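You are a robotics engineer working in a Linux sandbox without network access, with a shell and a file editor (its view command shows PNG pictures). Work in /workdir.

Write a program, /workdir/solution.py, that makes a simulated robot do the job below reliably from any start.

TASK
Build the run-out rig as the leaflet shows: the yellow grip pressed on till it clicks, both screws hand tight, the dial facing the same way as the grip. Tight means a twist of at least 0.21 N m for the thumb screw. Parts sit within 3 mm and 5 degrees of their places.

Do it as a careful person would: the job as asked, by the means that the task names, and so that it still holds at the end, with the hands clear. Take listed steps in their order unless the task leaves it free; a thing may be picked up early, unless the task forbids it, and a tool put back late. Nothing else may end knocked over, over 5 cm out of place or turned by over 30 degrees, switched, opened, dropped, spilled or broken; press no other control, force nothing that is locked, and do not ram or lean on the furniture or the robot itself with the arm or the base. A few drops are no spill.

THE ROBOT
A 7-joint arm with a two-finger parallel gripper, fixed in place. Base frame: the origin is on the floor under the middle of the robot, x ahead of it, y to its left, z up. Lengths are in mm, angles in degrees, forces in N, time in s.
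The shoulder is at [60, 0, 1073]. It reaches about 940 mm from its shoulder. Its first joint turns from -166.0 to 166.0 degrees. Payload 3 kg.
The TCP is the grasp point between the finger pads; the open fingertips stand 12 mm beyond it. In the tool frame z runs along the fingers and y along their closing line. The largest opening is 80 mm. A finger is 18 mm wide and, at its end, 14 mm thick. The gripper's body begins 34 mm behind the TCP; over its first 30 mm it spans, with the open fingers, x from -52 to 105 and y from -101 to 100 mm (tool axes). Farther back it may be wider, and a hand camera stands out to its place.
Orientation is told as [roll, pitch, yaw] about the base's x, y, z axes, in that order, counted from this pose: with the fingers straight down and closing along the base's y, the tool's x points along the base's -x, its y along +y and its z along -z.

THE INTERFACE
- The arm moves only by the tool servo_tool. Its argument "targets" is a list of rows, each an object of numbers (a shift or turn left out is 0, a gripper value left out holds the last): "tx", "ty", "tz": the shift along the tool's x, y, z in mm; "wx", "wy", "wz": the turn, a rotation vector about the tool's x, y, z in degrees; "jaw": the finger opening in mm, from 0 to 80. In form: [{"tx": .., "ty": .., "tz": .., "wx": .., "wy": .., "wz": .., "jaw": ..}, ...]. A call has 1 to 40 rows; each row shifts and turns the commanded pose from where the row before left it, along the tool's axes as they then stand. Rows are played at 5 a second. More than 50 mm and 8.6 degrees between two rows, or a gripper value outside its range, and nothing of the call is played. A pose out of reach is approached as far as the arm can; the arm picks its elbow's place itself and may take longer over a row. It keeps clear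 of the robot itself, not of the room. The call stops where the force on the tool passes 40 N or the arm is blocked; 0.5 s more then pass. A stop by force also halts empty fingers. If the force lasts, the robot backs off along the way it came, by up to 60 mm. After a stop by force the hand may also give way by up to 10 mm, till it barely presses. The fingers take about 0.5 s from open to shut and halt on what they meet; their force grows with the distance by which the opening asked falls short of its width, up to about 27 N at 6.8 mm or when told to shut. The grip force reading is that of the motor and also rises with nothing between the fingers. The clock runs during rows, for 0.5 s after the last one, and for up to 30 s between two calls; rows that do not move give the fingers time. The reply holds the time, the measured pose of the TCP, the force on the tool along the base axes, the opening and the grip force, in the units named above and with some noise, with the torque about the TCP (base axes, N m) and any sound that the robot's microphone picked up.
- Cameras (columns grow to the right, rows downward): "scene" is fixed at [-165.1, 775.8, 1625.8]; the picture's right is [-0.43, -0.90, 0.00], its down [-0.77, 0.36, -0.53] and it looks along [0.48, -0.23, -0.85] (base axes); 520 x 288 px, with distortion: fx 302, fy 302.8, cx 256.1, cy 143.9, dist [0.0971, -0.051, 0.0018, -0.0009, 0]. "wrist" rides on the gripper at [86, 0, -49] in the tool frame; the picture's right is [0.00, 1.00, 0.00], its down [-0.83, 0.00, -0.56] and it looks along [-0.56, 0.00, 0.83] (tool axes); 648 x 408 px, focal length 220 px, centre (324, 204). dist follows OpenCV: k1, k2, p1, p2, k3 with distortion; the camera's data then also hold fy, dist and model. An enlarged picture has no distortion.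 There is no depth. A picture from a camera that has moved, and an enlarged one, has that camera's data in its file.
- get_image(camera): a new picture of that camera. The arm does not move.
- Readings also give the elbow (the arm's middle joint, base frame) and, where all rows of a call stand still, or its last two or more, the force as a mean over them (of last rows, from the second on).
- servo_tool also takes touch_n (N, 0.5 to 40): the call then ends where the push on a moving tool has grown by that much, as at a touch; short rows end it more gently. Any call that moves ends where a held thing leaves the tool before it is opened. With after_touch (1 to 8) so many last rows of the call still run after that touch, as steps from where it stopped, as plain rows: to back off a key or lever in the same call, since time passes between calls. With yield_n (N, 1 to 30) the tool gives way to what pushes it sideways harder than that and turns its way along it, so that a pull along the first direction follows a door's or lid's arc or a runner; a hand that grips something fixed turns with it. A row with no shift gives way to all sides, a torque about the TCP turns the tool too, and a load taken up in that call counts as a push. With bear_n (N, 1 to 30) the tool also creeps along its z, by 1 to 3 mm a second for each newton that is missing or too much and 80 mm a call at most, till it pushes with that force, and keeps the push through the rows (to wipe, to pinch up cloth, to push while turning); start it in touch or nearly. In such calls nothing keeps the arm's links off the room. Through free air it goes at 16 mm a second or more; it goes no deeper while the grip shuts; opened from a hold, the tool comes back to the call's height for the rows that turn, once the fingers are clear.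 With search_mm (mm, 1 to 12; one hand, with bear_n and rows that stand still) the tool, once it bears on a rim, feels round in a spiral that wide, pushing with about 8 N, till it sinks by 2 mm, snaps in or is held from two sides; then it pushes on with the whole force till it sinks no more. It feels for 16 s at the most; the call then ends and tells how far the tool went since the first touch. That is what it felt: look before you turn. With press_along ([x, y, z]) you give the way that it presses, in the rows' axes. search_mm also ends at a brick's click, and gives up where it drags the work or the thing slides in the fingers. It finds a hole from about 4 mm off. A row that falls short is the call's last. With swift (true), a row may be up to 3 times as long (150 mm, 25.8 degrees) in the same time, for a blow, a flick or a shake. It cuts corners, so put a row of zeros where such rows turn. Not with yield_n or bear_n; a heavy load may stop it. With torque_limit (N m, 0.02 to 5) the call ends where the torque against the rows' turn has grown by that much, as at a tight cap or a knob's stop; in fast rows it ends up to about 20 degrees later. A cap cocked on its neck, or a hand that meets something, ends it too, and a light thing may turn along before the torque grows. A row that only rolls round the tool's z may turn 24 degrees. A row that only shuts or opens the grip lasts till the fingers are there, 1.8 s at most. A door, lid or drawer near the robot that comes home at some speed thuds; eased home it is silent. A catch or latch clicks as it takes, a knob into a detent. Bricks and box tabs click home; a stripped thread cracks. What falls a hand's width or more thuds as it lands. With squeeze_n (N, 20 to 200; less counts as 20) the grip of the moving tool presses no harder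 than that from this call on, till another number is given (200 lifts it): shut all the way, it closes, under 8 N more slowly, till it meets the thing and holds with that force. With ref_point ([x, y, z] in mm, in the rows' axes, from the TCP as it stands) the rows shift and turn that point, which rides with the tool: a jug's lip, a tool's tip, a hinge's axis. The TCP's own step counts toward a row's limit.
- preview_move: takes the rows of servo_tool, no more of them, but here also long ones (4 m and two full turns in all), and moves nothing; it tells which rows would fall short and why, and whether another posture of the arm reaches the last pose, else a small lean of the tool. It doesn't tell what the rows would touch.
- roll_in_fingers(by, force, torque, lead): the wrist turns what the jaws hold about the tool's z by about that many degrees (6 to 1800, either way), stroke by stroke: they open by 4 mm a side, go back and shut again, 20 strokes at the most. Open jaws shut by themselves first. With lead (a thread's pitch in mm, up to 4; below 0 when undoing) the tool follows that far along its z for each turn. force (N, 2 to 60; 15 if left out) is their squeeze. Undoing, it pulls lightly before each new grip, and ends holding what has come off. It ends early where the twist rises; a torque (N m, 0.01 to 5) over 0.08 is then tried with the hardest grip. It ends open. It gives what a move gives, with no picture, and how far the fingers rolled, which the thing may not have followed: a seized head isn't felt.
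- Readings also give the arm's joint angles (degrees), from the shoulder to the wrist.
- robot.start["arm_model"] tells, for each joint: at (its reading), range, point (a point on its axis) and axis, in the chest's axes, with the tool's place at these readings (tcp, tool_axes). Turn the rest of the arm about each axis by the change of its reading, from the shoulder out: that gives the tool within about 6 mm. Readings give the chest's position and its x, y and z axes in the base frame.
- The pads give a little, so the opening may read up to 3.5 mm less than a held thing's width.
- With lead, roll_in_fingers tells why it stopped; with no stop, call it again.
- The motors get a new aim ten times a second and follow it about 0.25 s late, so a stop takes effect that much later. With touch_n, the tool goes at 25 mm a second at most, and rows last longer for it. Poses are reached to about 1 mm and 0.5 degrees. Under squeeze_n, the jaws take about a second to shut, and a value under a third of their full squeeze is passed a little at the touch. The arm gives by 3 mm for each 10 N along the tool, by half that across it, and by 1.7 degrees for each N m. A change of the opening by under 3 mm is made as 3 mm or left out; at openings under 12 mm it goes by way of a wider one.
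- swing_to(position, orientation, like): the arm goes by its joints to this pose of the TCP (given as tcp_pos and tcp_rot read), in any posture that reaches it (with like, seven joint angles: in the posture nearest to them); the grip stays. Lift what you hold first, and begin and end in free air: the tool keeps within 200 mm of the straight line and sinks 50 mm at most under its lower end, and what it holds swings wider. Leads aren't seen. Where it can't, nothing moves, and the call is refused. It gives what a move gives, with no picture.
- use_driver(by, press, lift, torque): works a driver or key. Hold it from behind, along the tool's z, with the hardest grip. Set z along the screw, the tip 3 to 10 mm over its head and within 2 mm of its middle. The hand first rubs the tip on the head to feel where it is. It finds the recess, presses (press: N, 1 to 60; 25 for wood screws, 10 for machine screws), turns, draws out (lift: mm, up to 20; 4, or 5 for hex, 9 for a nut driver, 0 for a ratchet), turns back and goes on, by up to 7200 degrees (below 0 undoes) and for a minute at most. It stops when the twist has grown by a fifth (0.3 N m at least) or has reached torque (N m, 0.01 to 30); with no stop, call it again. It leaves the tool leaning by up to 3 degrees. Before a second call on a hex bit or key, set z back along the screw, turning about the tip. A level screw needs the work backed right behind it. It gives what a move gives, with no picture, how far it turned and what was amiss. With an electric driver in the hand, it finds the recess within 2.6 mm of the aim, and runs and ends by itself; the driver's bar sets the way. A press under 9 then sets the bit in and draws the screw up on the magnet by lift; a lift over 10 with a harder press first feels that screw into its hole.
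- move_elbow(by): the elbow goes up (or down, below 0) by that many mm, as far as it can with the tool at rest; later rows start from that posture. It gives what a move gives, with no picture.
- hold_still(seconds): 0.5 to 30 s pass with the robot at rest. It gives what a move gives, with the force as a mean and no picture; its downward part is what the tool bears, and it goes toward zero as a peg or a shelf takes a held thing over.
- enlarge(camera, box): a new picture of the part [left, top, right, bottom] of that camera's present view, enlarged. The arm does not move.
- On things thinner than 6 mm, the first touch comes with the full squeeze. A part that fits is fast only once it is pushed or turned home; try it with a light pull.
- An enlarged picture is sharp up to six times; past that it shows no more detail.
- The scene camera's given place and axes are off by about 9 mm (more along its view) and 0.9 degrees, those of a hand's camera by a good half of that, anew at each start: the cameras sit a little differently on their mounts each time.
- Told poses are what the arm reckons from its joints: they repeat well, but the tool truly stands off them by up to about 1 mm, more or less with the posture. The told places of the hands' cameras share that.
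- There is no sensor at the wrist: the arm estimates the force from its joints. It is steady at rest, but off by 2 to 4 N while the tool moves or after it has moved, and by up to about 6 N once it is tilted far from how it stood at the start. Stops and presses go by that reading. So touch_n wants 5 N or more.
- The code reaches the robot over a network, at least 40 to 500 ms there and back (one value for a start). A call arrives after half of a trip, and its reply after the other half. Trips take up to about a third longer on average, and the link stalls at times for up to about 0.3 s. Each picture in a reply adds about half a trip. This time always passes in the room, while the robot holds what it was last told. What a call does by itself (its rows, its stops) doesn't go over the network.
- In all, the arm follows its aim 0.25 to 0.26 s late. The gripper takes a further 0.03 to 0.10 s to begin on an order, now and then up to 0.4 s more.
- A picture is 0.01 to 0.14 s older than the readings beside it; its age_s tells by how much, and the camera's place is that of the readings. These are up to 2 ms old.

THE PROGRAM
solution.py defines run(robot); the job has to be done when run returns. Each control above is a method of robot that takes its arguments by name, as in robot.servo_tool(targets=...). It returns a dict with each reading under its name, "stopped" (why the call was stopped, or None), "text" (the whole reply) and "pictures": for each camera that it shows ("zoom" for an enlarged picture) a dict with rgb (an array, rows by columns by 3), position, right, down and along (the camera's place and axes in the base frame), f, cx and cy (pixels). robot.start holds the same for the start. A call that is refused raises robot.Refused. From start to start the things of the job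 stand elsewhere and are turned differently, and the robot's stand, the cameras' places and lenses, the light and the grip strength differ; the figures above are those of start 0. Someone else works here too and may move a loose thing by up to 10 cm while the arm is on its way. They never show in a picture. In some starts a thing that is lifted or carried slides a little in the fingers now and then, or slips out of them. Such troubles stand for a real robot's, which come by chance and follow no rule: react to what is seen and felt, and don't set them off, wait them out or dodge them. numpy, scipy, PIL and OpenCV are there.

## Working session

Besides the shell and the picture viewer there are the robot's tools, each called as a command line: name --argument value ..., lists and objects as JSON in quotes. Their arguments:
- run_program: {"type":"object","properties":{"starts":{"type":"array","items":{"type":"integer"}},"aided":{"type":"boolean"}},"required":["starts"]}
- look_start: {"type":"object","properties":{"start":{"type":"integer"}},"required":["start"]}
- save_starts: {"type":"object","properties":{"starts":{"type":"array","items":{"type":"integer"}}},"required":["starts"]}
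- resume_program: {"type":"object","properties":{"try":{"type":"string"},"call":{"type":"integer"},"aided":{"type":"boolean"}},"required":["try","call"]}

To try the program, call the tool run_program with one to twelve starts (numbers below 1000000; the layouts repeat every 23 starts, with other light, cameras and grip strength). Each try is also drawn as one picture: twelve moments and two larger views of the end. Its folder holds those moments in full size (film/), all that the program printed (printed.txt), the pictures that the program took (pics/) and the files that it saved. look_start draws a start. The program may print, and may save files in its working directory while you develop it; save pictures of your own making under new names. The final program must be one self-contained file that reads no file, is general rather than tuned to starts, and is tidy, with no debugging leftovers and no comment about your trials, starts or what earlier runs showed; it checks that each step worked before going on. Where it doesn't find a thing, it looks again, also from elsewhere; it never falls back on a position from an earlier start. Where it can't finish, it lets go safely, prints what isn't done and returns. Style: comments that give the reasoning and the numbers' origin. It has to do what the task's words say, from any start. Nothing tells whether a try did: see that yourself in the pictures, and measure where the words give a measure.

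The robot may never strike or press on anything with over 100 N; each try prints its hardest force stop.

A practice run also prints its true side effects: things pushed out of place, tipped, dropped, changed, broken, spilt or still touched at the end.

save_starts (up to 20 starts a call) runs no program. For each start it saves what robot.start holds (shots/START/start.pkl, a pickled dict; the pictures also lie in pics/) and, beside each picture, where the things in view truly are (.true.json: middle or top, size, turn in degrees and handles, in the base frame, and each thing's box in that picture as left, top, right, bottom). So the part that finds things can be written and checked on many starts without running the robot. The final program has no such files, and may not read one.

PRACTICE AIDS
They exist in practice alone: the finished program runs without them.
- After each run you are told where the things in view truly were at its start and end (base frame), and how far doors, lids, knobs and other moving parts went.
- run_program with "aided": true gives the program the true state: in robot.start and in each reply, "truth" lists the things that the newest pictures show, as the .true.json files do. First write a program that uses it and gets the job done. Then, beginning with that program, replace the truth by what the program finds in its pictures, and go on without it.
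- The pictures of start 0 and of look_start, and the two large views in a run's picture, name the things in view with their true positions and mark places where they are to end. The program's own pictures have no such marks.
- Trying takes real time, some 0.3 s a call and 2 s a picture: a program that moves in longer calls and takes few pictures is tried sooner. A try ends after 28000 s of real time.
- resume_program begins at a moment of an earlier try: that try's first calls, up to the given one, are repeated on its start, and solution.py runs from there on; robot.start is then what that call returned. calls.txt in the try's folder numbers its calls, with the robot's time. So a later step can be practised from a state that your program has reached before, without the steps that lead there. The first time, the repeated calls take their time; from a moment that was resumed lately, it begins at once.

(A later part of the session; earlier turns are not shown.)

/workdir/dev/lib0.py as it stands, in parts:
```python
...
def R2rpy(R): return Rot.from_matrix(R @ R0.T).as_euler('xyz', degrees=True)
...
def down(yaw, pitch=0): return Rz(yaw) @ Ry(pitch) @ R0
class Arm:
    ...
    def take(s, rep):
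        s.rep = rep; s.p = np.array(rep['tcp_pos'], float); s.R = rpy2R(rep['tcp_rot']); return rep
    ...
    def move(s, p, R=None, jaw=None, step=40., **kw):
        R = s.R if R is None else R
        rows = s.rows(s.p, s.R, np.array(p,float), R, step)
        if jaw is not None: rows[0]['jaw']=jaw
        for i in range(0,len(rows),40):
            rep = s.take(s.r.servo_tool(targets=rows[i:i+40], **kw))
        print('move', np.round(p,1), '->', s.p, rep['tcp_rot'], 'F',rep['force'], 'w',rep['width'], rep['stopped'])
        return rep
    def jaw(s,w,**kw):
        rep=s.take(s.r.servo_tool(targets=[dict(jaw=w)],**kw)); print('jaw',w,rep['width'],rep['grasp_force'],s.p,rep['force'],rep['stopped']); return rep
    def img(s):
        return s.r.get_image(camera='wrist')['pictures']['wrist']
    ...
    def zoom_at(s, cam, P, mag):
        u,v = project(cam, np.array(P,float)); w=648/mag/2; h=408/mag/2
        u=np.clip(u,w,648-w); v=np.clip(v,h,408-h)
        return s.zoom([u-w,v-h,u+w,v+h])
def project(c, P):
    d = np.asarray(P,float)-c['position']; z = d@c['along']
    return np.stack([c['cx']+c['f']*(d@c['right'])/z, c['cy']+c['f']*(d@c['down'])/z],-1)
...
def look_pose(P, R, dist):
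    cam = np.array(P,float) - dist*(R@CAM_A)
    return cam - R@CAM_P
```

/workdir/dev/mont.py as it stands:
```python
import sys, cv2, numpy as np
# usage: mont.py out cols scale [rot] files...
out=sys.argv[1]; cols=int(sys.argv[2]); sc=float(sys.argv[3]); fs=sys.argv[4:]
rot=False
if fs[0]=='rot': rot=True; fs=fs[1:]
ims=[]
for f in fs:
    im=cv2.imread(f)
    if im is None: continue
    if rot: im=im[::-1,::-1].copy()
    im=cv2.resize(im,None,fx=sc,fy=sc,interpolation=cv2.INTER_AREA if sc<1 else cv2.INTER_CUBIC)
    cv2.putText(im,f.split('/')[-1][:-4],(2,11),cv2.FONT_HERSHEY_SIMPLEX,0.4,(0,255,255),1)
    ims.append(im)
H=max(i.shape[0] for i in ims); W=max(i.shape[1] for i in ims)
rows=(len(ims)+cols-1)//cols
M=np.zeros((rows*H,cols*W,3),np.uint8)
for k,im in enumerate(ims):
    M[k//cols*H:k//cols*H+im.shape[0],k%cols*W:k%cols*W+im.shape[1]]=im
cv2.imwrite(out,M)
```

View /workdir/pics/m.png

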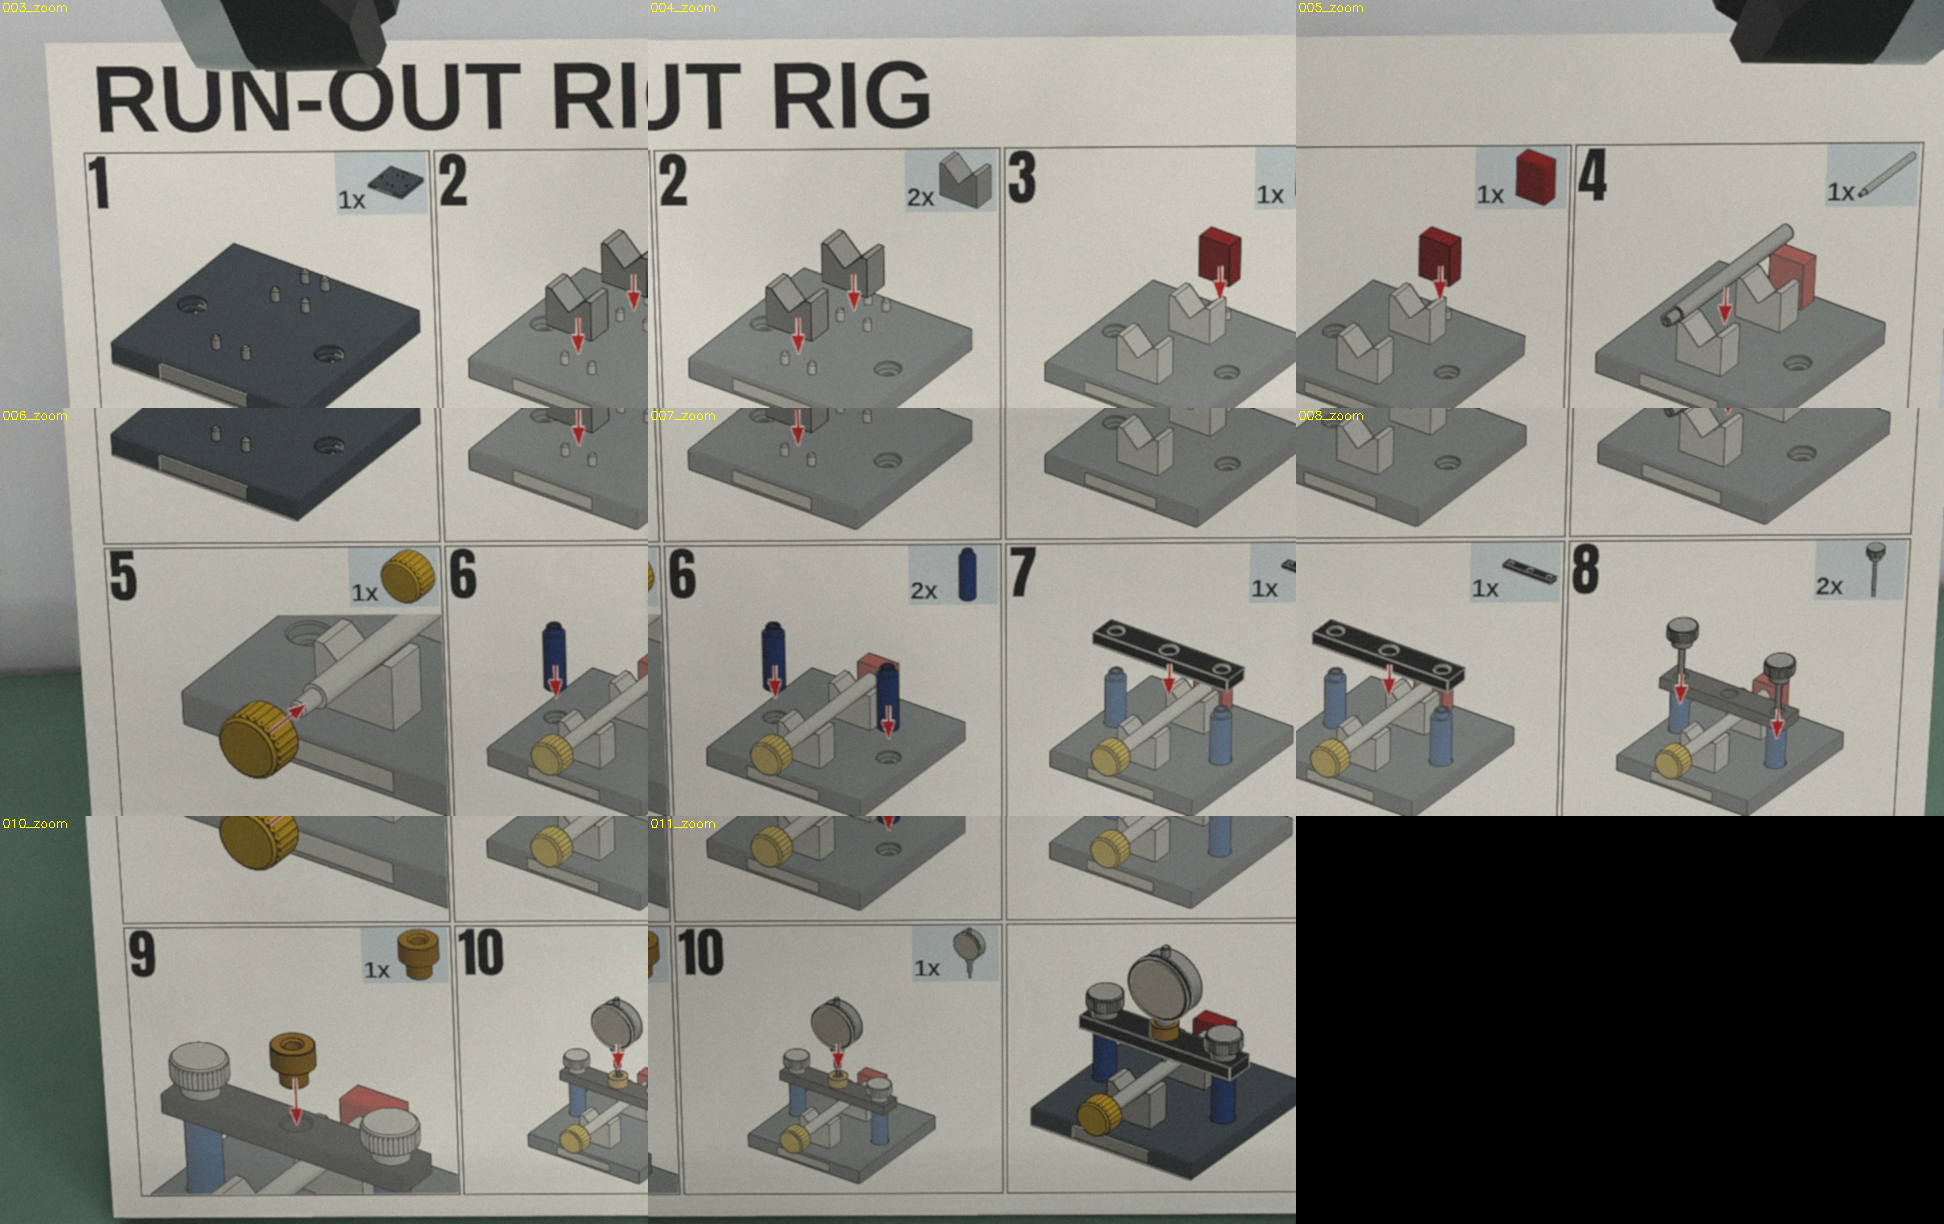

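```bash
cd /workdir
cat dev/lib0.py > solution.py; cat >> solution.py <<'EOF'
def run(robot):
    a=Arm(robot)
    T=[("base",[474,87,755],-0,200,2.5),("base",[474,87,755],-90,200,2.5),("vee",[386,-58,756],-10,150,6),("bridge",[390,-117,746],-80,170,3.5),("dialblock",[537,-215,761],0,200,2.5),
       ("dial",[663,-232,750],-10,160,4),("screw",[625,-279,749],-30,160,4),("grip",[348,96,749],0,150,6),("stop",[649,323,759],-30,200,6),("pblock",[551,295,790],0,260,2.5),
       ("pillar",[404,462,769],40,150,5),("bush",[419,380,751],0,170,6)]
    for n,P,yaw,d,mag in T:
        R=down(yaw,0)
        p=look_pose(P,R,d+40)
        a.move([a.p[0],a.p[1],960]); a.move([p[0],p[1],960],R); a.move(p,R)
        c=a.img(); a.zoom_at(c,P,mag)
EOF
python3 dev/mont.py pics/m.png 1 1.5 rot runs/004_start3/pics/012_zoom.png
```

```text
(no output)
```

View /workdir/pics/m.png

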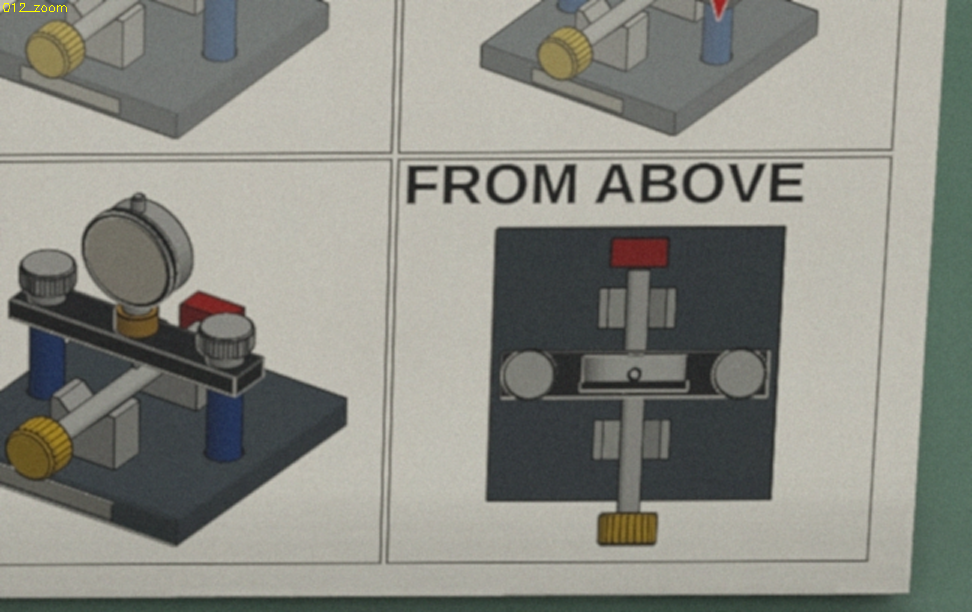

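run_program --starts '[3]'

```text
start 3: the program ran to its end; ended at 76 s after 60 calls; force stops 0; side effects: none; picture: runs/005_start3/film.png
truly, at the start (base frame, mm): rig base middle [474.0, 87.0, 754.0], turned 1.0 degrees; vee block middle [386.0, -58.0, 756.0], turned -37.0 degrees; vee block middle [323.0, 303.0, 756.0], turned 165.0 degrees; end stop middle [649.0, 323.0, 759.0], turned -169.0 degrees; test bar middle [566.0, 369.0, 818.0], turned -102.0 degrees; bridge pillar middle [404.0, 462.0, 769.0], turned -79.0 degrees; bridge pillar middle [464.0, 351.0, 769.0], turned 158.0 degrees; gauge bridge middle [390.0, -117.0, 746.0], turned -6.0 degrees; brass bush middle [419.0, 380.0, 751.0], turned -49.0 degrees; dial gauge middle [663.0, -232.0, 750.0], turned 69.0 degrees; turning grip middle [348.0, 96.0, 749.0], turned -168.0 degrees; thumb screw middle [606.0, 32.0, 749.0], turned 159.0 degrees; thumb screw middle [625.0, -279.0, 749.0], turned -127.0 degrees; dial block middle [537.0, -215.0, 761.0], turned -90.0 degrees; leaflet middle [800.0, 97.0, 873.0], turned -95.0 degrees; pillar block middle [551.0, 295.0, 755.0], turned -102.0 degrees
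truly, at the end (base frame, mm): rig base middle [474.0, 87.0, 754.0], turned 1.0 degrees; vee block middle [386.0, -58.0, 756.0], turned -37.0 degrees; vee block middle [323.0, 303.0, 756.0], turned 165.0 degrees; end stop middle [649.0, 323.0, 759.0], turned -169.0 degrees; test bar middle [566.0, 369.0, 818.0], turned -102.0 degrees; bridge pillar middle [404.0, 462.0, 769.0], turned -79.0 degrees; bridge pillar middle [464.0, 351.0, 769.0], turned 158.0 degrees; gauge bridge middle [390.0, -117.0, 746.0], turned -6.0 degrees; brass bush middle [419.0, 380.0, 751.0], turned -49.0 degrees; dial gauge middle [663.0, -232.0, 750.0], turned 69.0 degrees; thumb screw middle [606.0, 32.0, 749.0], turned 159.0 degrees; thumb screw middle [625.0, -279.0, 749.0], turned -127.0 degrees; pillar block middle [551.0, 295.0, 755.0], turned -102.0 degrees
4, 1.7, 1.1] w 80.0 None
move [384.4 -85.4 870.6] -> [384.9 -84.9 870.6] [0.1, 0.1, -79.8] F [-1.0, -0.3, 2.1] w 80.0 None
move [384.9 -84.9 960. ] -> [384.  -84.7 959.6] [0.2, 0.0, -79.8] F [-0.1, -0.8, -1.0] w 80.0 None
move [ 488. -215.  960.] -> [ 488.4 -214.   959.8] [-0.3, 0.0, 0.4] F [-0.3, 0.6, 0.0] w 80.0 None
move [ 488.  -215.   910.4] -> [ 488.1 -215.3  910.6] [0.1, 0.1, 0.1] F [-0.3, 0.6, 0.9] w 80.0 None
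move [ 488.1 -215.3  960. ] -> [ 487.7 -215.1  960.7] [0.1, 0.0, 0.1] F [-0.2, 0.3, -0.9] w 80.0 None
move [ 636.9 -227.4  960. ] -> [ 638.2 -227.7  959.3] [0.0, 0.1, -10.1] F [-0.6, 1.1, 0.2] w 80.0 None
move [ 636.9 -227.4  866.4] -> [ 636.6 -227.9  866.3] [0.1, -0.1, -10.2] F [-0.2, -0.7, 1.5] w 80.0 None
move [ 636.6 -227.9  960. ] -> [ 636.  -227.5  960.6] [0.1, -0.1, -10.1] F [0.9, -0.5, 0.2] w 80.0 None
move [ 602.1 -265.8  960. ] -> [ 602.5 -266.1  959.4] [0.2, -0.2, -30.2] F [0.5, 1.5, 0.7] w 80.0 None
move [ 602.1 -265.8  865.4] -> [ 602.  -266.3  864.9] [-0.2, 0.3, -30.1] F [-0.4, 1.2, 1.0] w 80.0 None
move [ 602.  -266.3  960. ] -> [ 601.2 -265.6  960.5] [-0.3, 0.2, -30.0] F [0.2, 0.4, -1.2] w 80.0 None
move [327.1  96.  960. ] -> [326.3  95.  960.3] [0.2, -0.1, 0.1] F [0.4, 0.2, -0.8] w 80.0 None
move [327.1  96.  857.1] -> [327.1  95.9 857. ] [0.1, 0.2, 0.0] F [-1.0, 0.3, 0.1] w 80.0 None
move [327.1  95.9 960. ] -> [326.8  95.8 960.8] [0.2, 0.0, 0.0] F [0.0, -0.6, 0.9] w 80.0 None
move [606.6 347.5 960. ] -> [606.5 349.4 957.3] [-0.6, -0.1, -29.9] F [-1.3, 0.6, 0.4] w 80.0 None
move [606.6 347.5 908.4] -> [607.2 346.3 908.1] [0.0, 0.2, -29.8] F [-0.4, 0.2, 1.2] w 80.0 None
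move [607.2 346.3 960. ] -> [606.3 347.2 960. ] [0.0, 0.2, -29.8] F [-0.5, -0.1, -0.8] w 80.0 None
move [468.2 295.  960. ] -> [467.6 294.7 960. ] [0.1, -0.5, -0.2] F [0.7, 0.0, 0.1] w 80.0 None
move [468.2 295.  989. ] -> [469.1 295.2 988.8] [-0.2, 0.2, 0.1] F [-0.8, 0.2, -0.5] w 80.0 None
move [469.1 295.2 960. ] -> [469.3 295.8 959.6] [-0.2, 0.3, 0.1] F [-1.4, 0.0, 0.8] w 80.0 None
move [388.  448.6 960. ] -> [388.2 448.7 960.8] [-0.1, -0.2, 40.0] F [-0.2, -0.6, 0.9] w 80.0 None
move [388.  448.6 877.1] -> [388.  448.7 877. ] [0.0, -0.2, 39.7] F [-0.2, 0.3, 0.8] w 80.0 None
move [388.  448.7 960. ] -> [388.6 448.1 960. ] [0.3, 0.0, 39.7] F [0.5, 0.5, 0.0] w 80.0 None
move [386.9 380.  960. ] -> [386.4 381.1 959.6] [0.0, -0.3, 0.1] F [0.5, 1.8, 0.9] w 80.0 None
move [386.9 380.  875.6] -> [386.9 378.7 876.1] [-0.1, 0.0, -0.2] F [-1.1, 0.0, 0.7] w 80.0 None
```

```bash
cd /workdir; fs=$(ls runs/005_start3/pics/*_zoom.png); python3 dev/mont.py pics/m.png 3 1 rot $fs
```

```text
(no output)
```

View /workdir/pics/m.png

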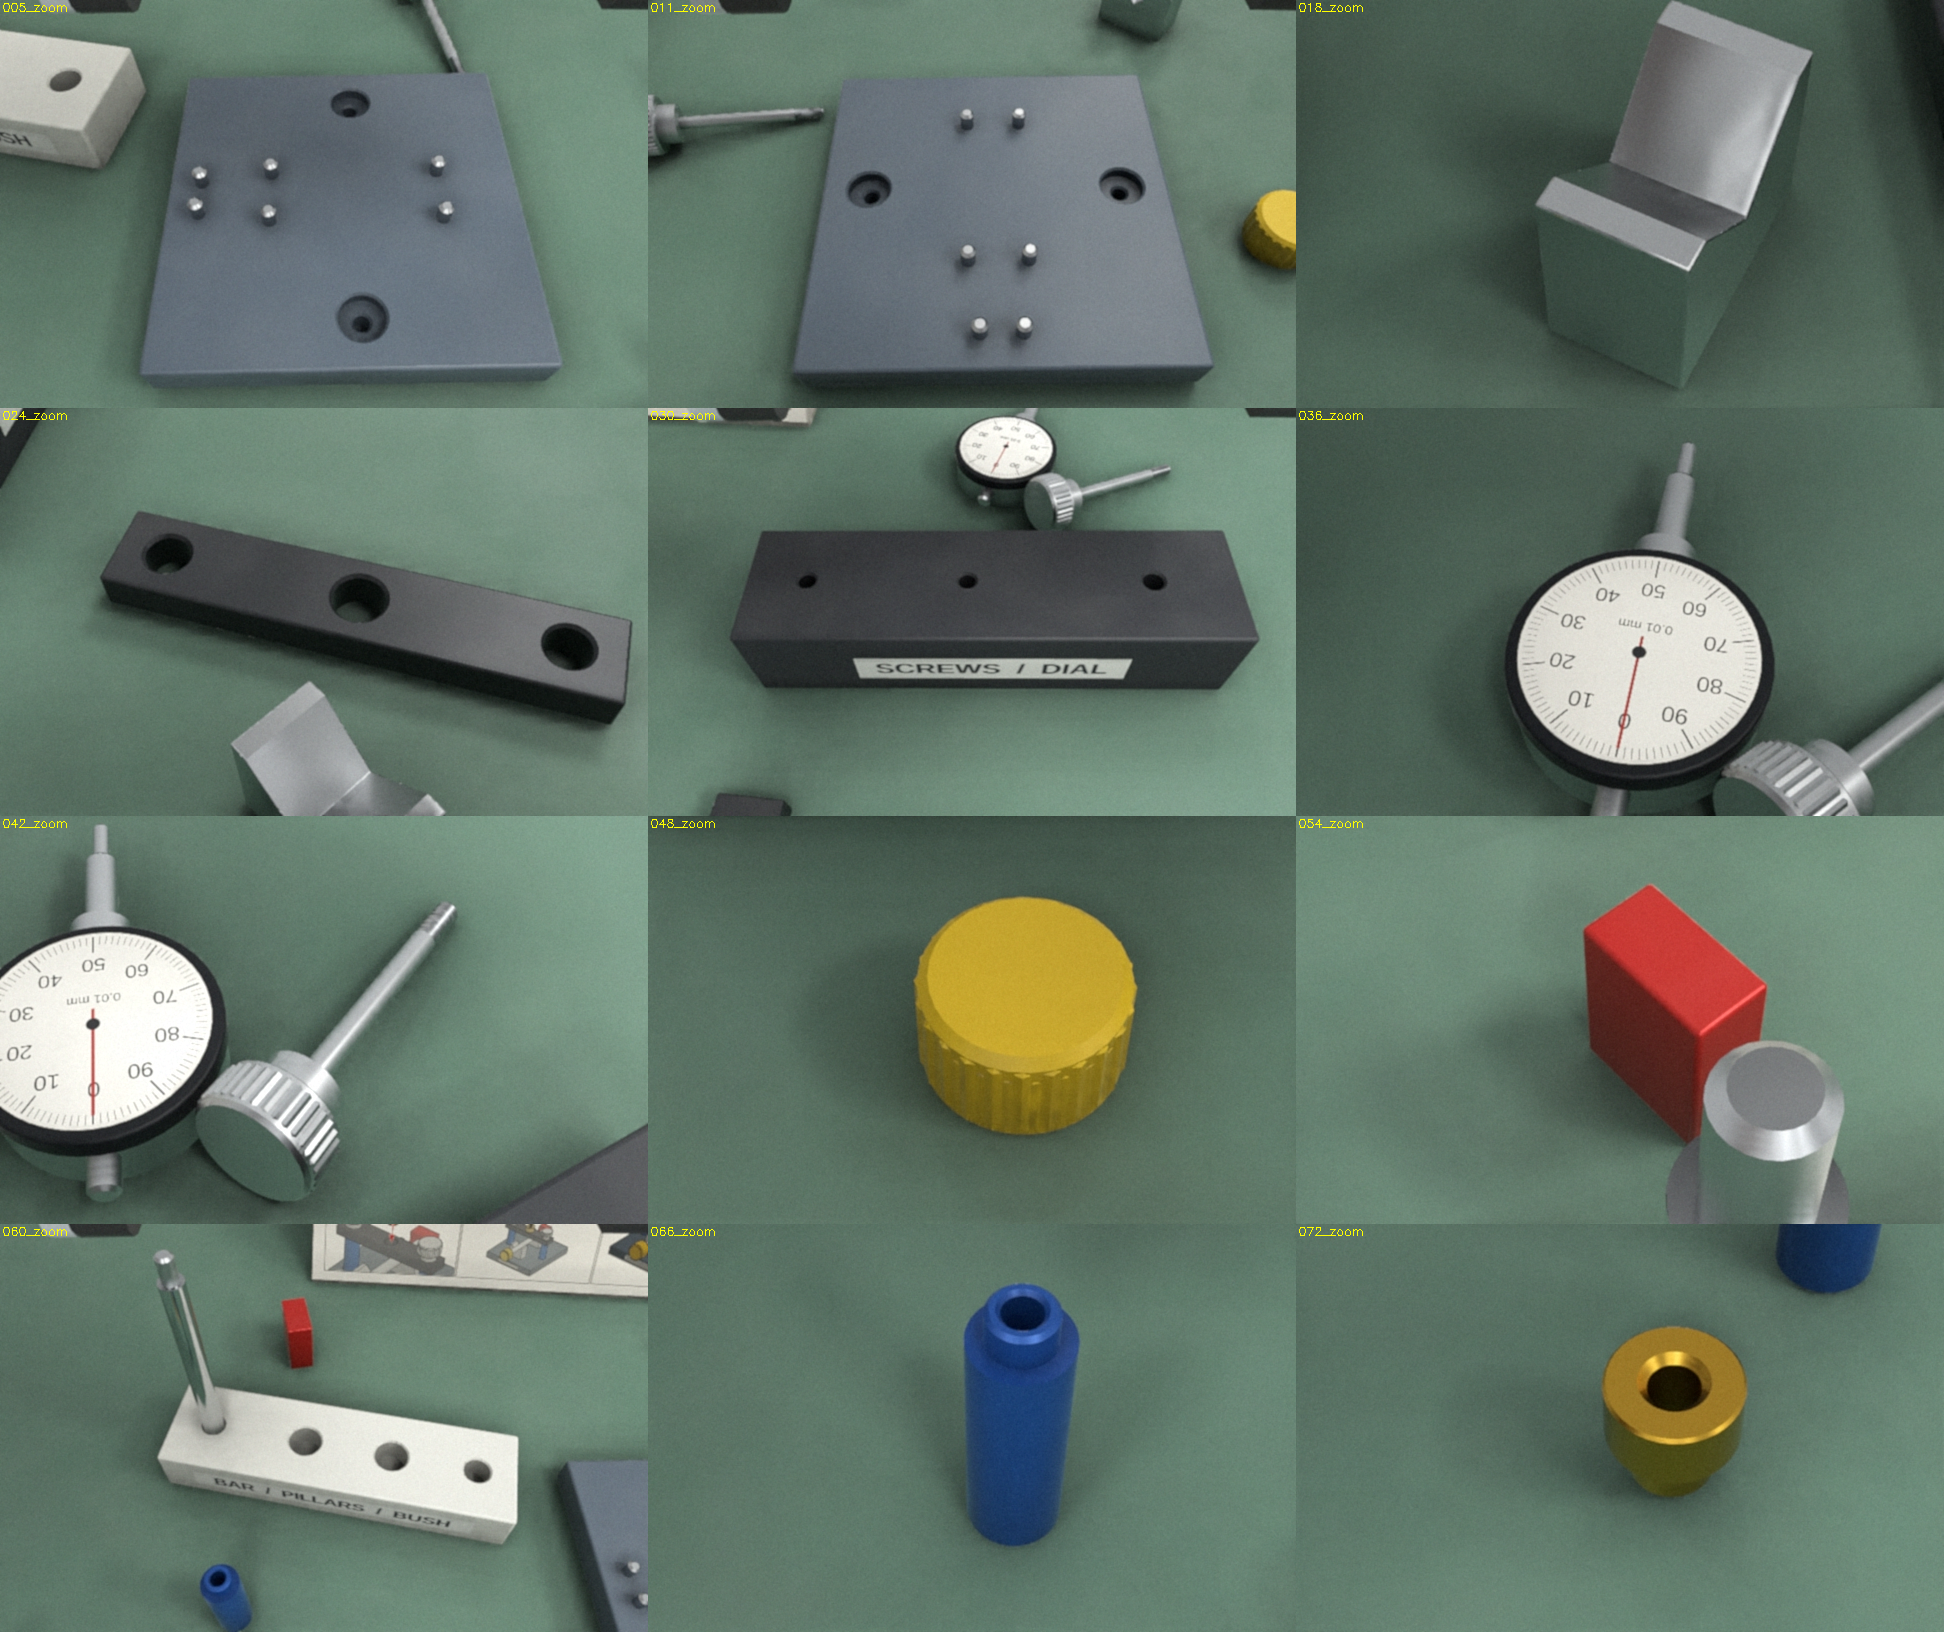

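```bash
cd /workdir; python3 - <<'EOF'
import json,pickle,numpy as np
import matplotlib
EOF
python3 - <<'EOF'
import json,pickle,numpy as np,cv2
M=np.full((3*430,4*480,3),255,np.uint8)
col={'rig base':(120,80,60),'vee block':(128,128,128),'end stop':(0,0,255),'test bar':(255,0,255),'bridge pillar':(255,0,0),'gauge bridge':(0,0,0),'brass bush':(0,140,200),'dial gauge':(0,160,0),'turning grip':(0,220,220),'thumb screw':(200,200,0),'pillar block':(180,180,180),'dial block':(60,60,60),'leaflet':(100,200,255)}
for s in range(12):
    th={}
    for c in('scene','wrist'):
        for t in json.load(open(f'/workdir/shots/{s}/pics/000_{c}.true.json'))['things']:
            th[(t['name'],tuple(t['centre']))]=t
    print(s,[(t['name'],t['tilt'],t['centre'][2]) for t in th.values() if t['tilt'] not in (0,) and t['name'] not in('thumb screw','dial gauge') or (t['name']=='thumb screw' and t['tilt']!=82) or (t['name']=='dial gauge' and t['tilt']!=90)], len(th))
    ox,oy=s%4*480,s//4*430
    def px(p): return (int(ox+330-p[1]*0.33),int(oy+340-p[0]*0.33))
    cv2.circle(M,px((60,0)),5,(0,0,0),-1)
    for r in (400,600,800): cv2.circle(M,px((60,0)),int(r*.33),(225,225,225),1)
    cv2.putText(M,str(s),(ox+5,oy+20),0,0.7,(0,0,0),2)
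    for t in th.values():
        a=np.radians(t['yaw']); R=np.array([[np.cos(a),-np.sin(a)],[np.sin(a),np.cos(a)]])
        sx,sy=t['size'][:2]
        if t['tilt']>45: sx=sy=t['size'][2]*0.8; cv2.circle(M,px(t['centre']),int(sx/2*.33),col[t['name']],1); continue
        pts=np.array([px(np.array(t['centre'][:2])+R@np.array([i*sx/2,j*sy/2])) for i,j in((1,1),(1,-1),(-1,-1),(-1,1))])
        cv2.polylines(M,[pts],True,col[t['name']],2)
        if t['name']=='rig base': cv2.line(M,px(t['centre']),px(np.array(t['centre'][:2])+R@np.array([0,-110])),(0,200,255),2)
cv2.imwrite('/workdir/pics/m.png',M)
EOF
```

```text
0 [] 13
1 [] 13
2 [] 16
3 [] 16
4 [] 14
5 [] 14
6 [] 14
7 [] 14
8 [] 14
9 [('bridge pillar', 90, 749.0)] 14
10 [] 14
11 [] 14Traceback (most recent call last):
  File "<stdin>", line 2, in <module>
ModuleNotFoundError: No module named 'matplotlib'
```

View /workdir/pics/m.png

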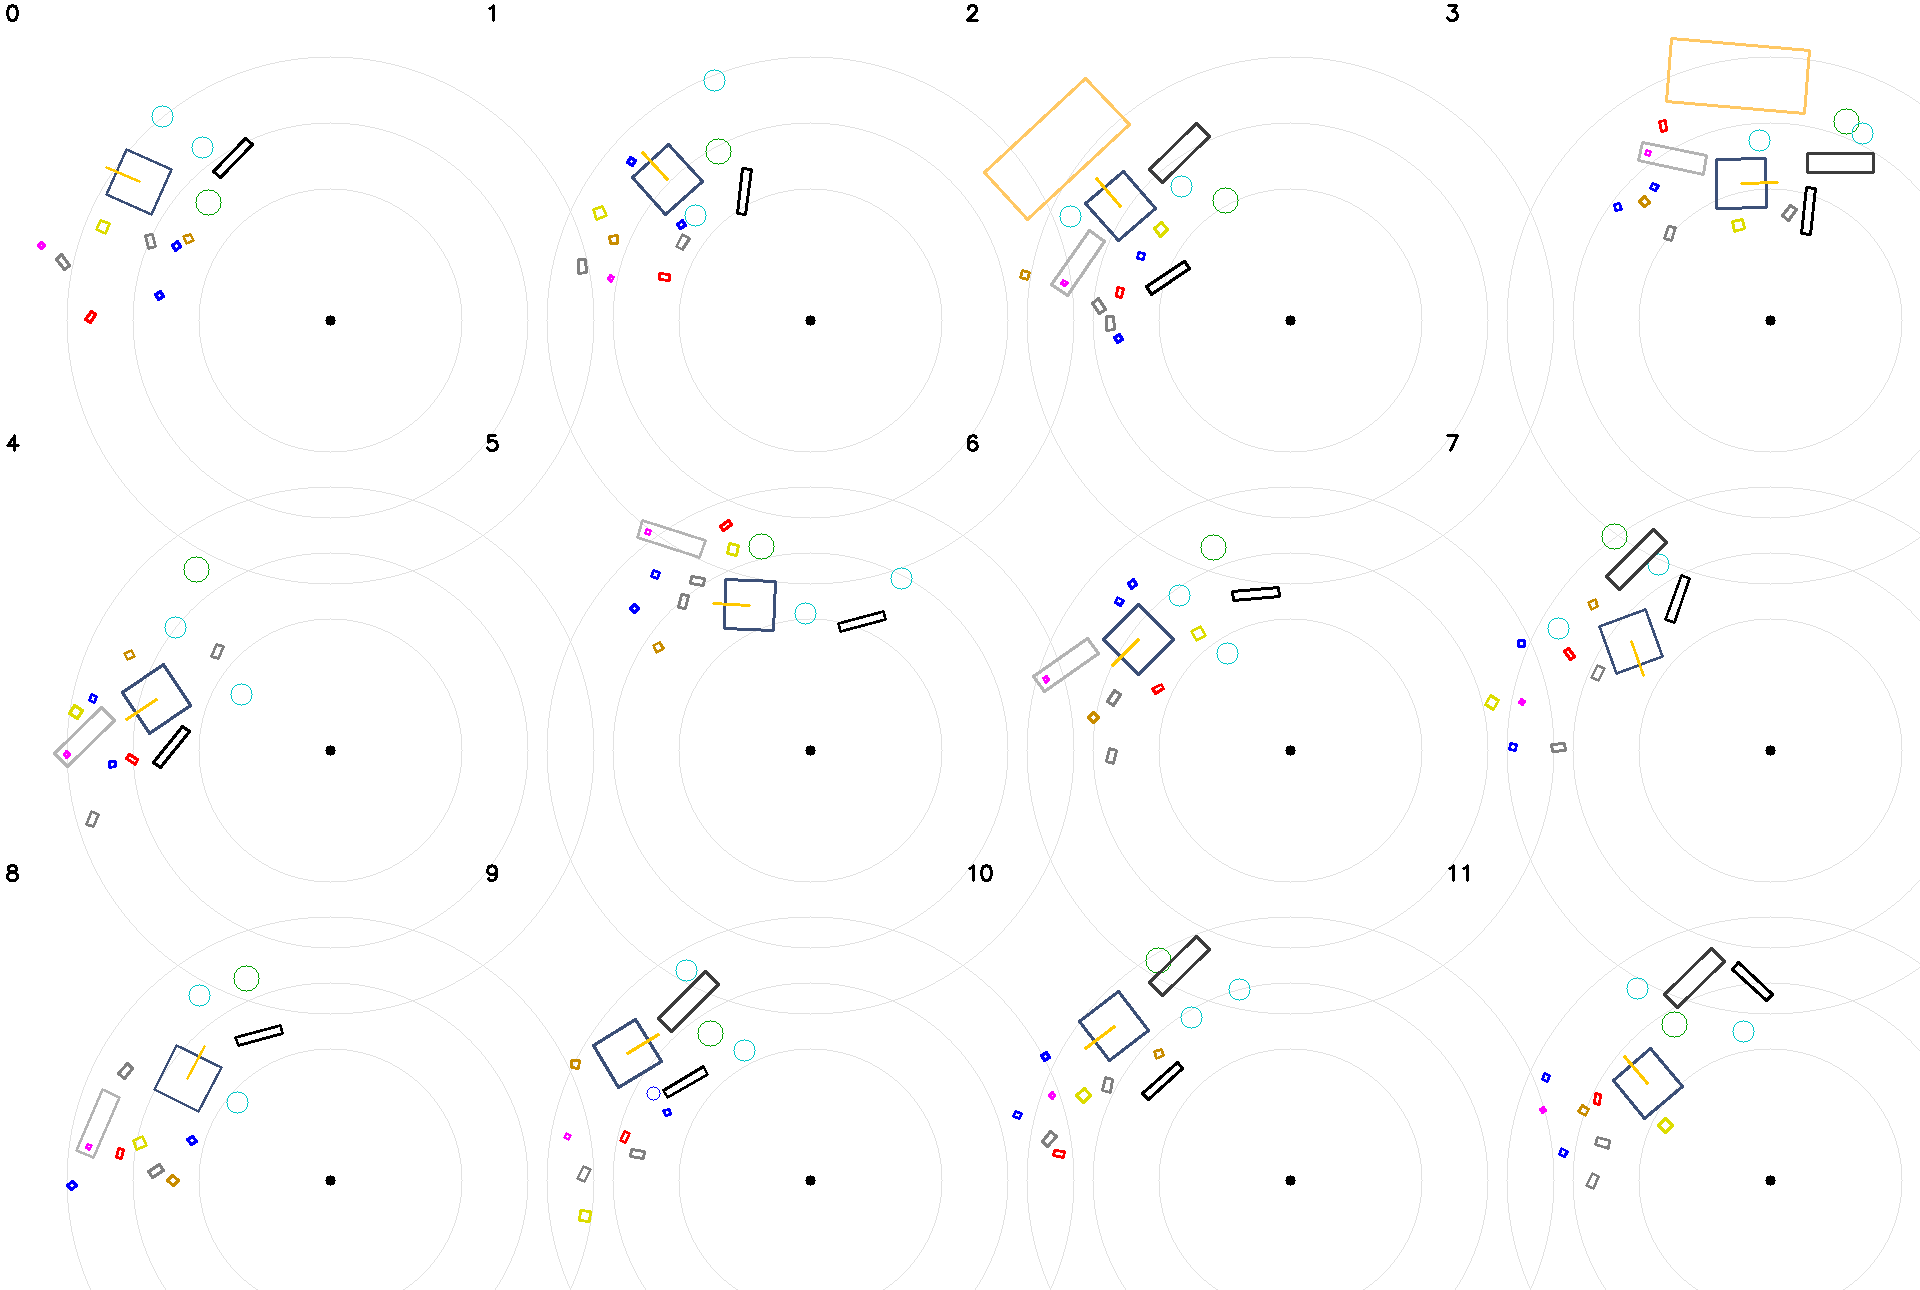

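save_starts --starts '[12,13,14,15,16,17,23,24,25,26,27,32]'

```text
shots/12: start.pkl, pics/000_scene.true.json, pics/000_wrist.true.json
shots/13: start.pkl, pics/000_scene.true.json, pics/000_wrist.true.json
shots/14: start.pkl, pics/000_scene.true.json, pics/000_wrist.true.json
shots/15: start.pkl, pics/000_scene.true.json, pics/000_wrist.true.json
shots/16: start.pkl, pics/000_scene.true.json, pics/000_wrist.true.json
shots/17: start.pkl, pics/000_scene.true.json, pics/000_wrist.true.json
shots/23: start.pkl, pics/000_scene.true.json, pics/000_wrist.true.json
shots/24: start.pkl, pics/000_scene.true.json, pics/000_wrist.true.json
shots/25: start.pkl, pics/000_scene.true.json, pics/000_wrist.true.json
shots/26: start.pkl, pics/000_scene.true.json, pics/000_wrist.true.json
shots/27: start.pkl, pics/000_scene.true.json, pics/000_wrist.true.json
shots/32: start.pkl, pics/000_scene.true.json, pics/000_wrist.true.json
```

```bash
cd /workdir; python3 - <<'EOF'
import json,pickle,numpy as np,cv2
for s in [12,13,14,15,16,17,23,24,25,26,27,32]:
    th={}
    for c in('scene','wrist'):
        for t in json.load(open(f'/workdir/shots/{s}/pics/000_{c}.true.json'))['things']:
            th[(t['name'],tuple(t['centre']))]=t
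    p=pickle.load(open(f'/workdir/shots/{s}/start.pkl','rb'))
    print(s,p['tcp_pos'],p['pictures']['scene']['position'],[(t['name'],t['tilt'],t['centre'][2]) for t in th.values() if t['tilt'] not in (0,) and t['name'] not in('thumb screw','dial gauge') or (t['name']=='thumb screw' and t['tilt']!=82) or (t['name']=='dial gauge' and t['tilt']!=90)], len(th))
    print('    ',[(t['name'][:8],[int(x) for x in t['centre'][:2]],t['yaw']) for t in th.values() if t['name'] in('rig base','leaflet','dial block','test bar','dial gauge')], 'maxr',max(np.hypot(t['centre'][0]-60,t['centre'][1]) for t in th.values() if t['name']!='leaflet').round())
EOF
python3 dev/mont.py pics/m.png 4 0.9 $(for s in 0 1 2 3 4 5 6 7 8 9 10 11 12 13 14 15 16 17 23 24 25 26 27 32; do echo shots/$s/pics/000_scene.png; done)
```

```text
12 [15.7, 508.5, 992.4] [ 597.1 -357.4 1814.3] [] 14
     [('rig base', [350, 463], -156.0), ('test bar', [210, 798], -51.0), ('dial gau', [437, 234], -82.0)] maxr 854.0
13 [386.4, 293.3, 1084.5] [-251.1 1070.7 1611.3] [] 14
     [('rig base', [428, 250], 0.0), ('test bar', [540, 566], -91.0), ('dial gau', [637, 178], -51.0)] maxr 802.0
14 [388.6, 283.9, 993.9] [-302.5  736.6 1370.6] [] 15
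     [('rig base', [573, 415], 44.0), ('test bar', [380, 656], -42.0), ('dial gau', [772, 339], 86.0), ('dial blo', [717, 283], -43.0)] maxr 798.0
15 [99.6, 493.7, 1091.1] [ 531.8 -289.6 1515.4] [] 14
     [('rig base', [310, 347], 131.0), ('test bar', [158, 632], -42.0), ('dial gau', [667, 344], -177.0)] maxr 698.0
16 [542.4, 20.1, 1069.8] [ 174.4  615.9 1538.9] [] 14
     [('rig base', [595, 58], -6.0), ('test bar', [703, 423], -82.0), ('dial gau', [474, -125], 78.0), ('dial blo', [670, -187], -111.0)] maxr 852.0
17 [523.3, -40.5, 1045.2] [ 383.3  708.5 1460.7] [] 14
     [('rig base', [586, 21], -62.0), ('test bar', [697, 412], -88.0), ('dial gau', [541, -303], -148.0), ('dial blo', [687, -215], -90.0)] maxr 759.0
23 [-74.1, 455.1, 996.5] [ 525.4   12.3 1660.2] [] 13
     [('rig base', [479, 578], 156.0), ('test bar', [286, 875], -46.0), ('dial gau', [416, 367], 80.0)] maxr 904.0
24 [379.3, 411.6, 990.3] [ -83.   837.5 1501.4] [] 16
     [('rig base', [486, 433], 132.0), ('test bar', [187, 603], -39.0), ('dial gau', [571, 278], 68.0), ('dial blo', [673, 298], -45.0), ('leaflet', [621, 730], -53.0)] maxr 782.0
25 [446.0, 298.5, 985.5] [-275.2  652.8 1563.2] [] 14
     [('rig base', [406, 513], 131.0), ('test bar', [173, 684], -35.0), ('dial gau', [424, 194], 98.0), ('dial blo', [567, 334], -45.0)] maxr 814.0
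26 [445.4, 288.4, 1003.4] [ 132.4 -516.  1488.6] [] 15
     [('rig base', [474, 87], 1.0), ('test bar', [566, 369], -102.0), ('dial gau', [663, -232], 69.0), ('leaflet', [800, 97], -95.0)] maxr 671.0
27 [-38.8, 444.7, 1072.8] [-565.5  741.6 1388.6] [] 13
     [('rig base', [215, 526], -146.0), ('test bar', [47, 797], -45.0), ('dial gau', [609, 404], -54.0)] maxr 797.0
32 [506.9, 27.4, 1002.8] [-261.7  771.8 1565.8] [('bridge pillar', 90, 749.0)] 14
     [('rig base', [444, 554], 31.0), ('test bar', [192, 735], -28.0), ('dial gau', [505, 301], -126.0), ('dial blo', [602, 369], -45.0)] maxr 793.0
```

View /workdir/pics/m.png

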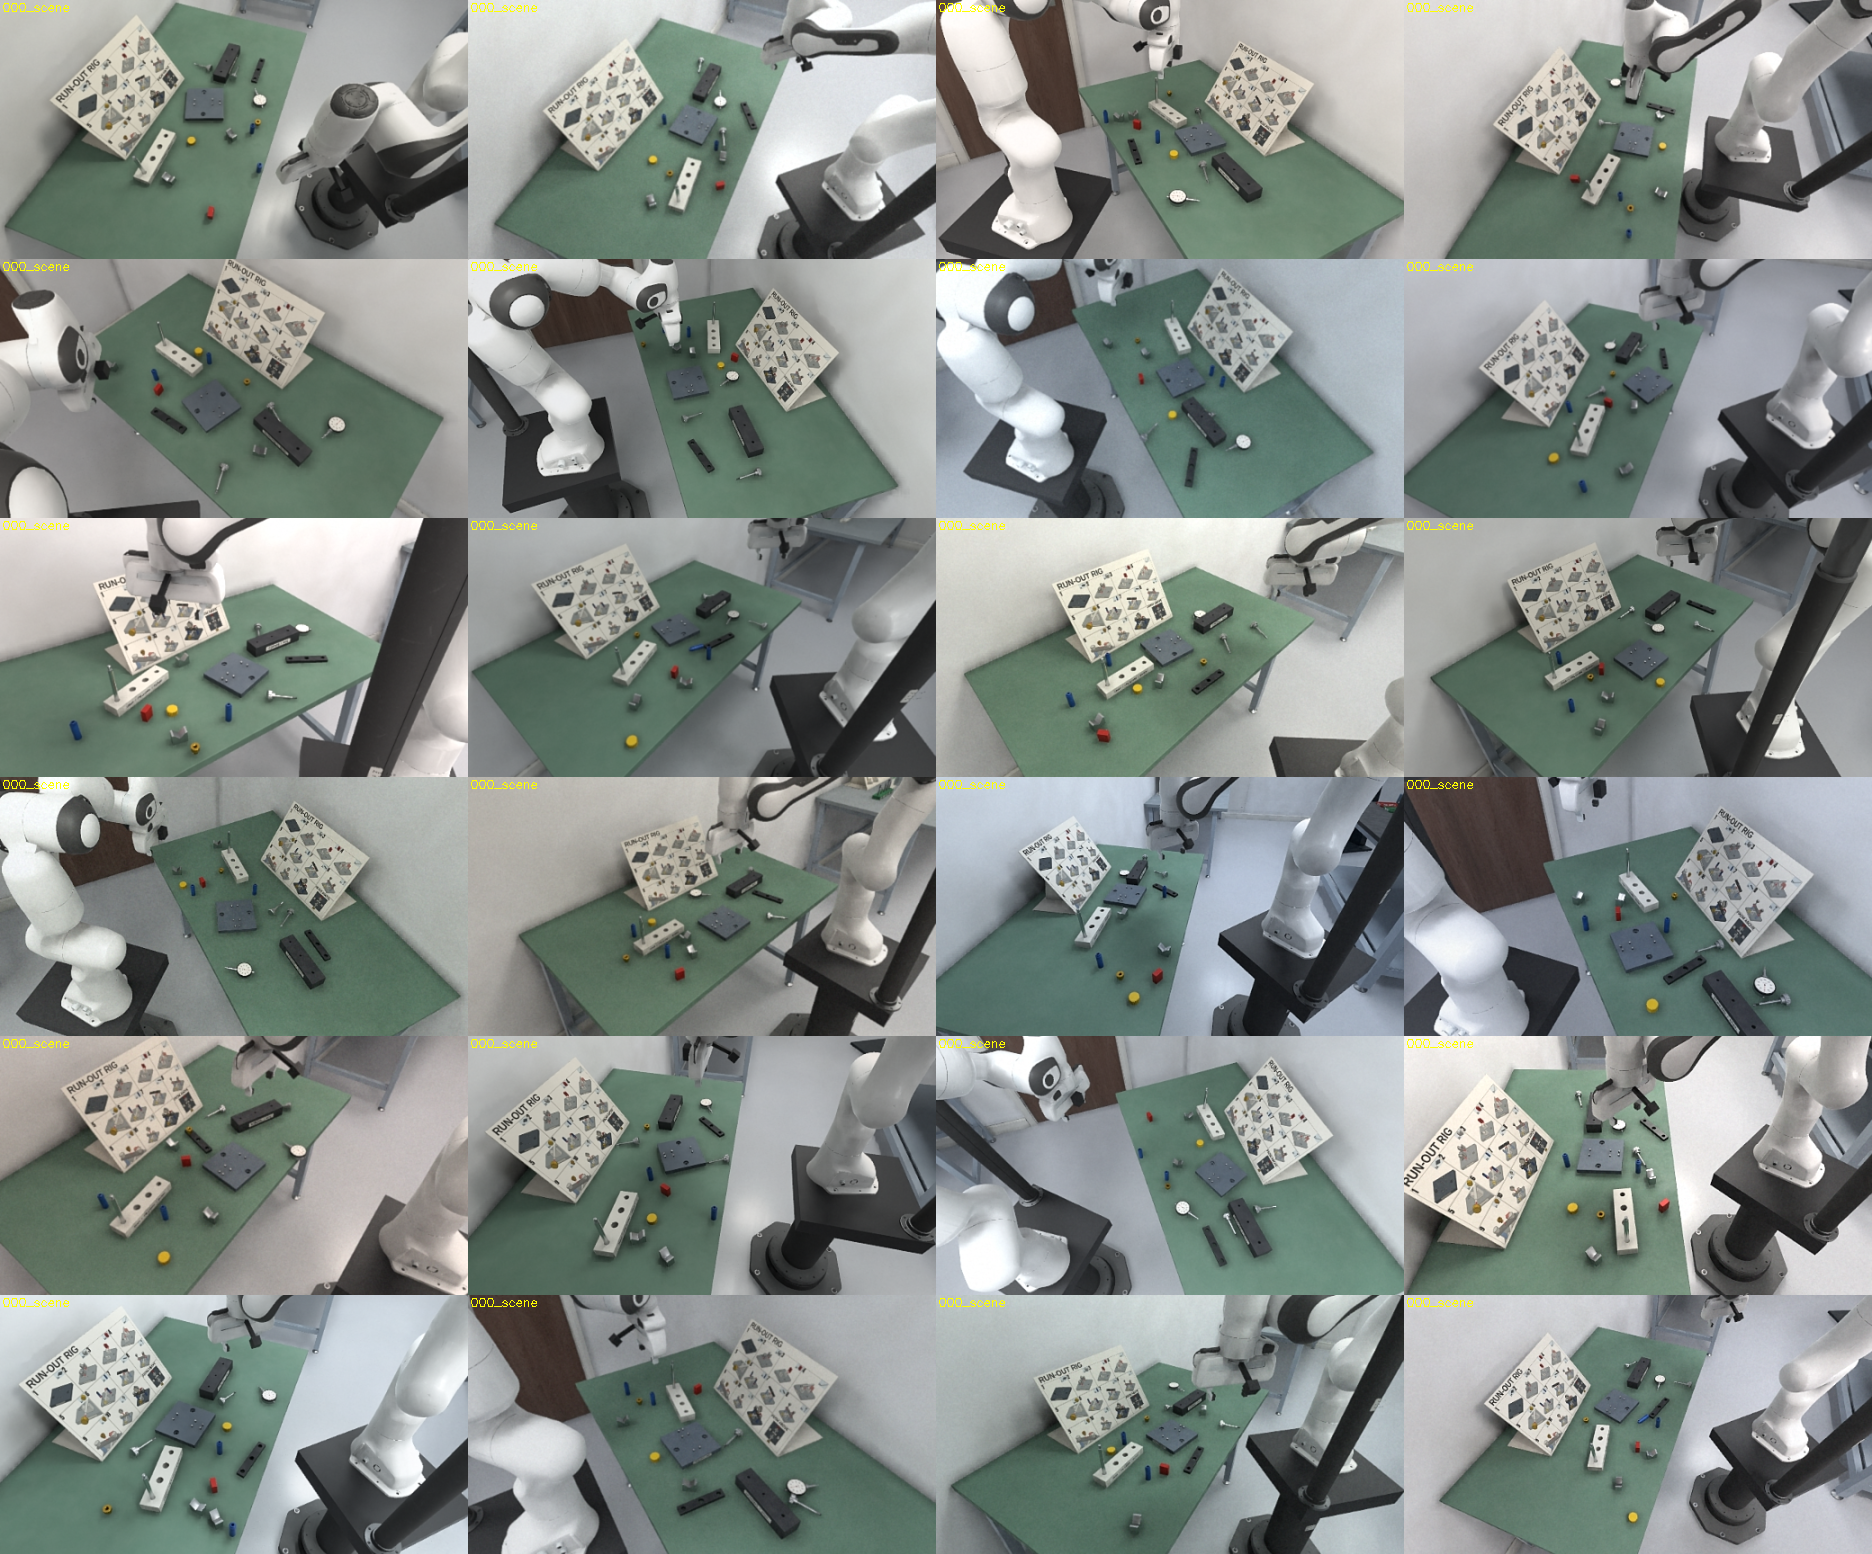

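```bash
cd /workdir; cat dev/lib0.py > solution.py; cat >> solution.py <<'EOF'
def run(robot):
    a=Arm(robot)
    sc=robot.start['pictures']['scene']
    C=sc['position']
    P=C+sc['along']*620
    print(P)
    # face-on views
    d=sc['along']; h=np.array([d[0],d[1],0]); h/=np.linalg.norm(h)
    az=np.degrees(np.arctan2(h[1],h[0]))
    zt=sc['down']
    P=P+zt*70
    for k,xt in enumerate([sc['right'],sc['along'],-sc['right'],-sc['along']]):
        R=np.stack([xt,np.cross(zt,xt),zt],1); R=Rot.from_matrix(R).as_matrix()
        try:
            a.take(robot.swing_to(position=list(P),orientation=list(R2rpy(R))))
        except robot.Refused as e:
            print('refused',e); continue
        print(k,a.rep['text'])
        u,v=project(sc,P-zt*70)
        robot.enlarge(camera='scene',box=[int(u-90),int(v-50),int(u+90),int(v+50)])
    a.img(); a.jaw(30); a.img(); a.jaw(0); a.img()
    for i in range(3):
        a.take(robot.servo_tool(targets=[{}])); print(a.p,a.rep['tcp_rot'])
    for i in range(6):
        a.take(robot.servo_tool(targets=[{'tx':0.3}])); print(a.p,a.rep['tcp_rot'])
    print(robot.preview_move(targets=[{'tz':100},{'wz':170},{'tx':600}]))
EOF
```

```text
(no output)
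```

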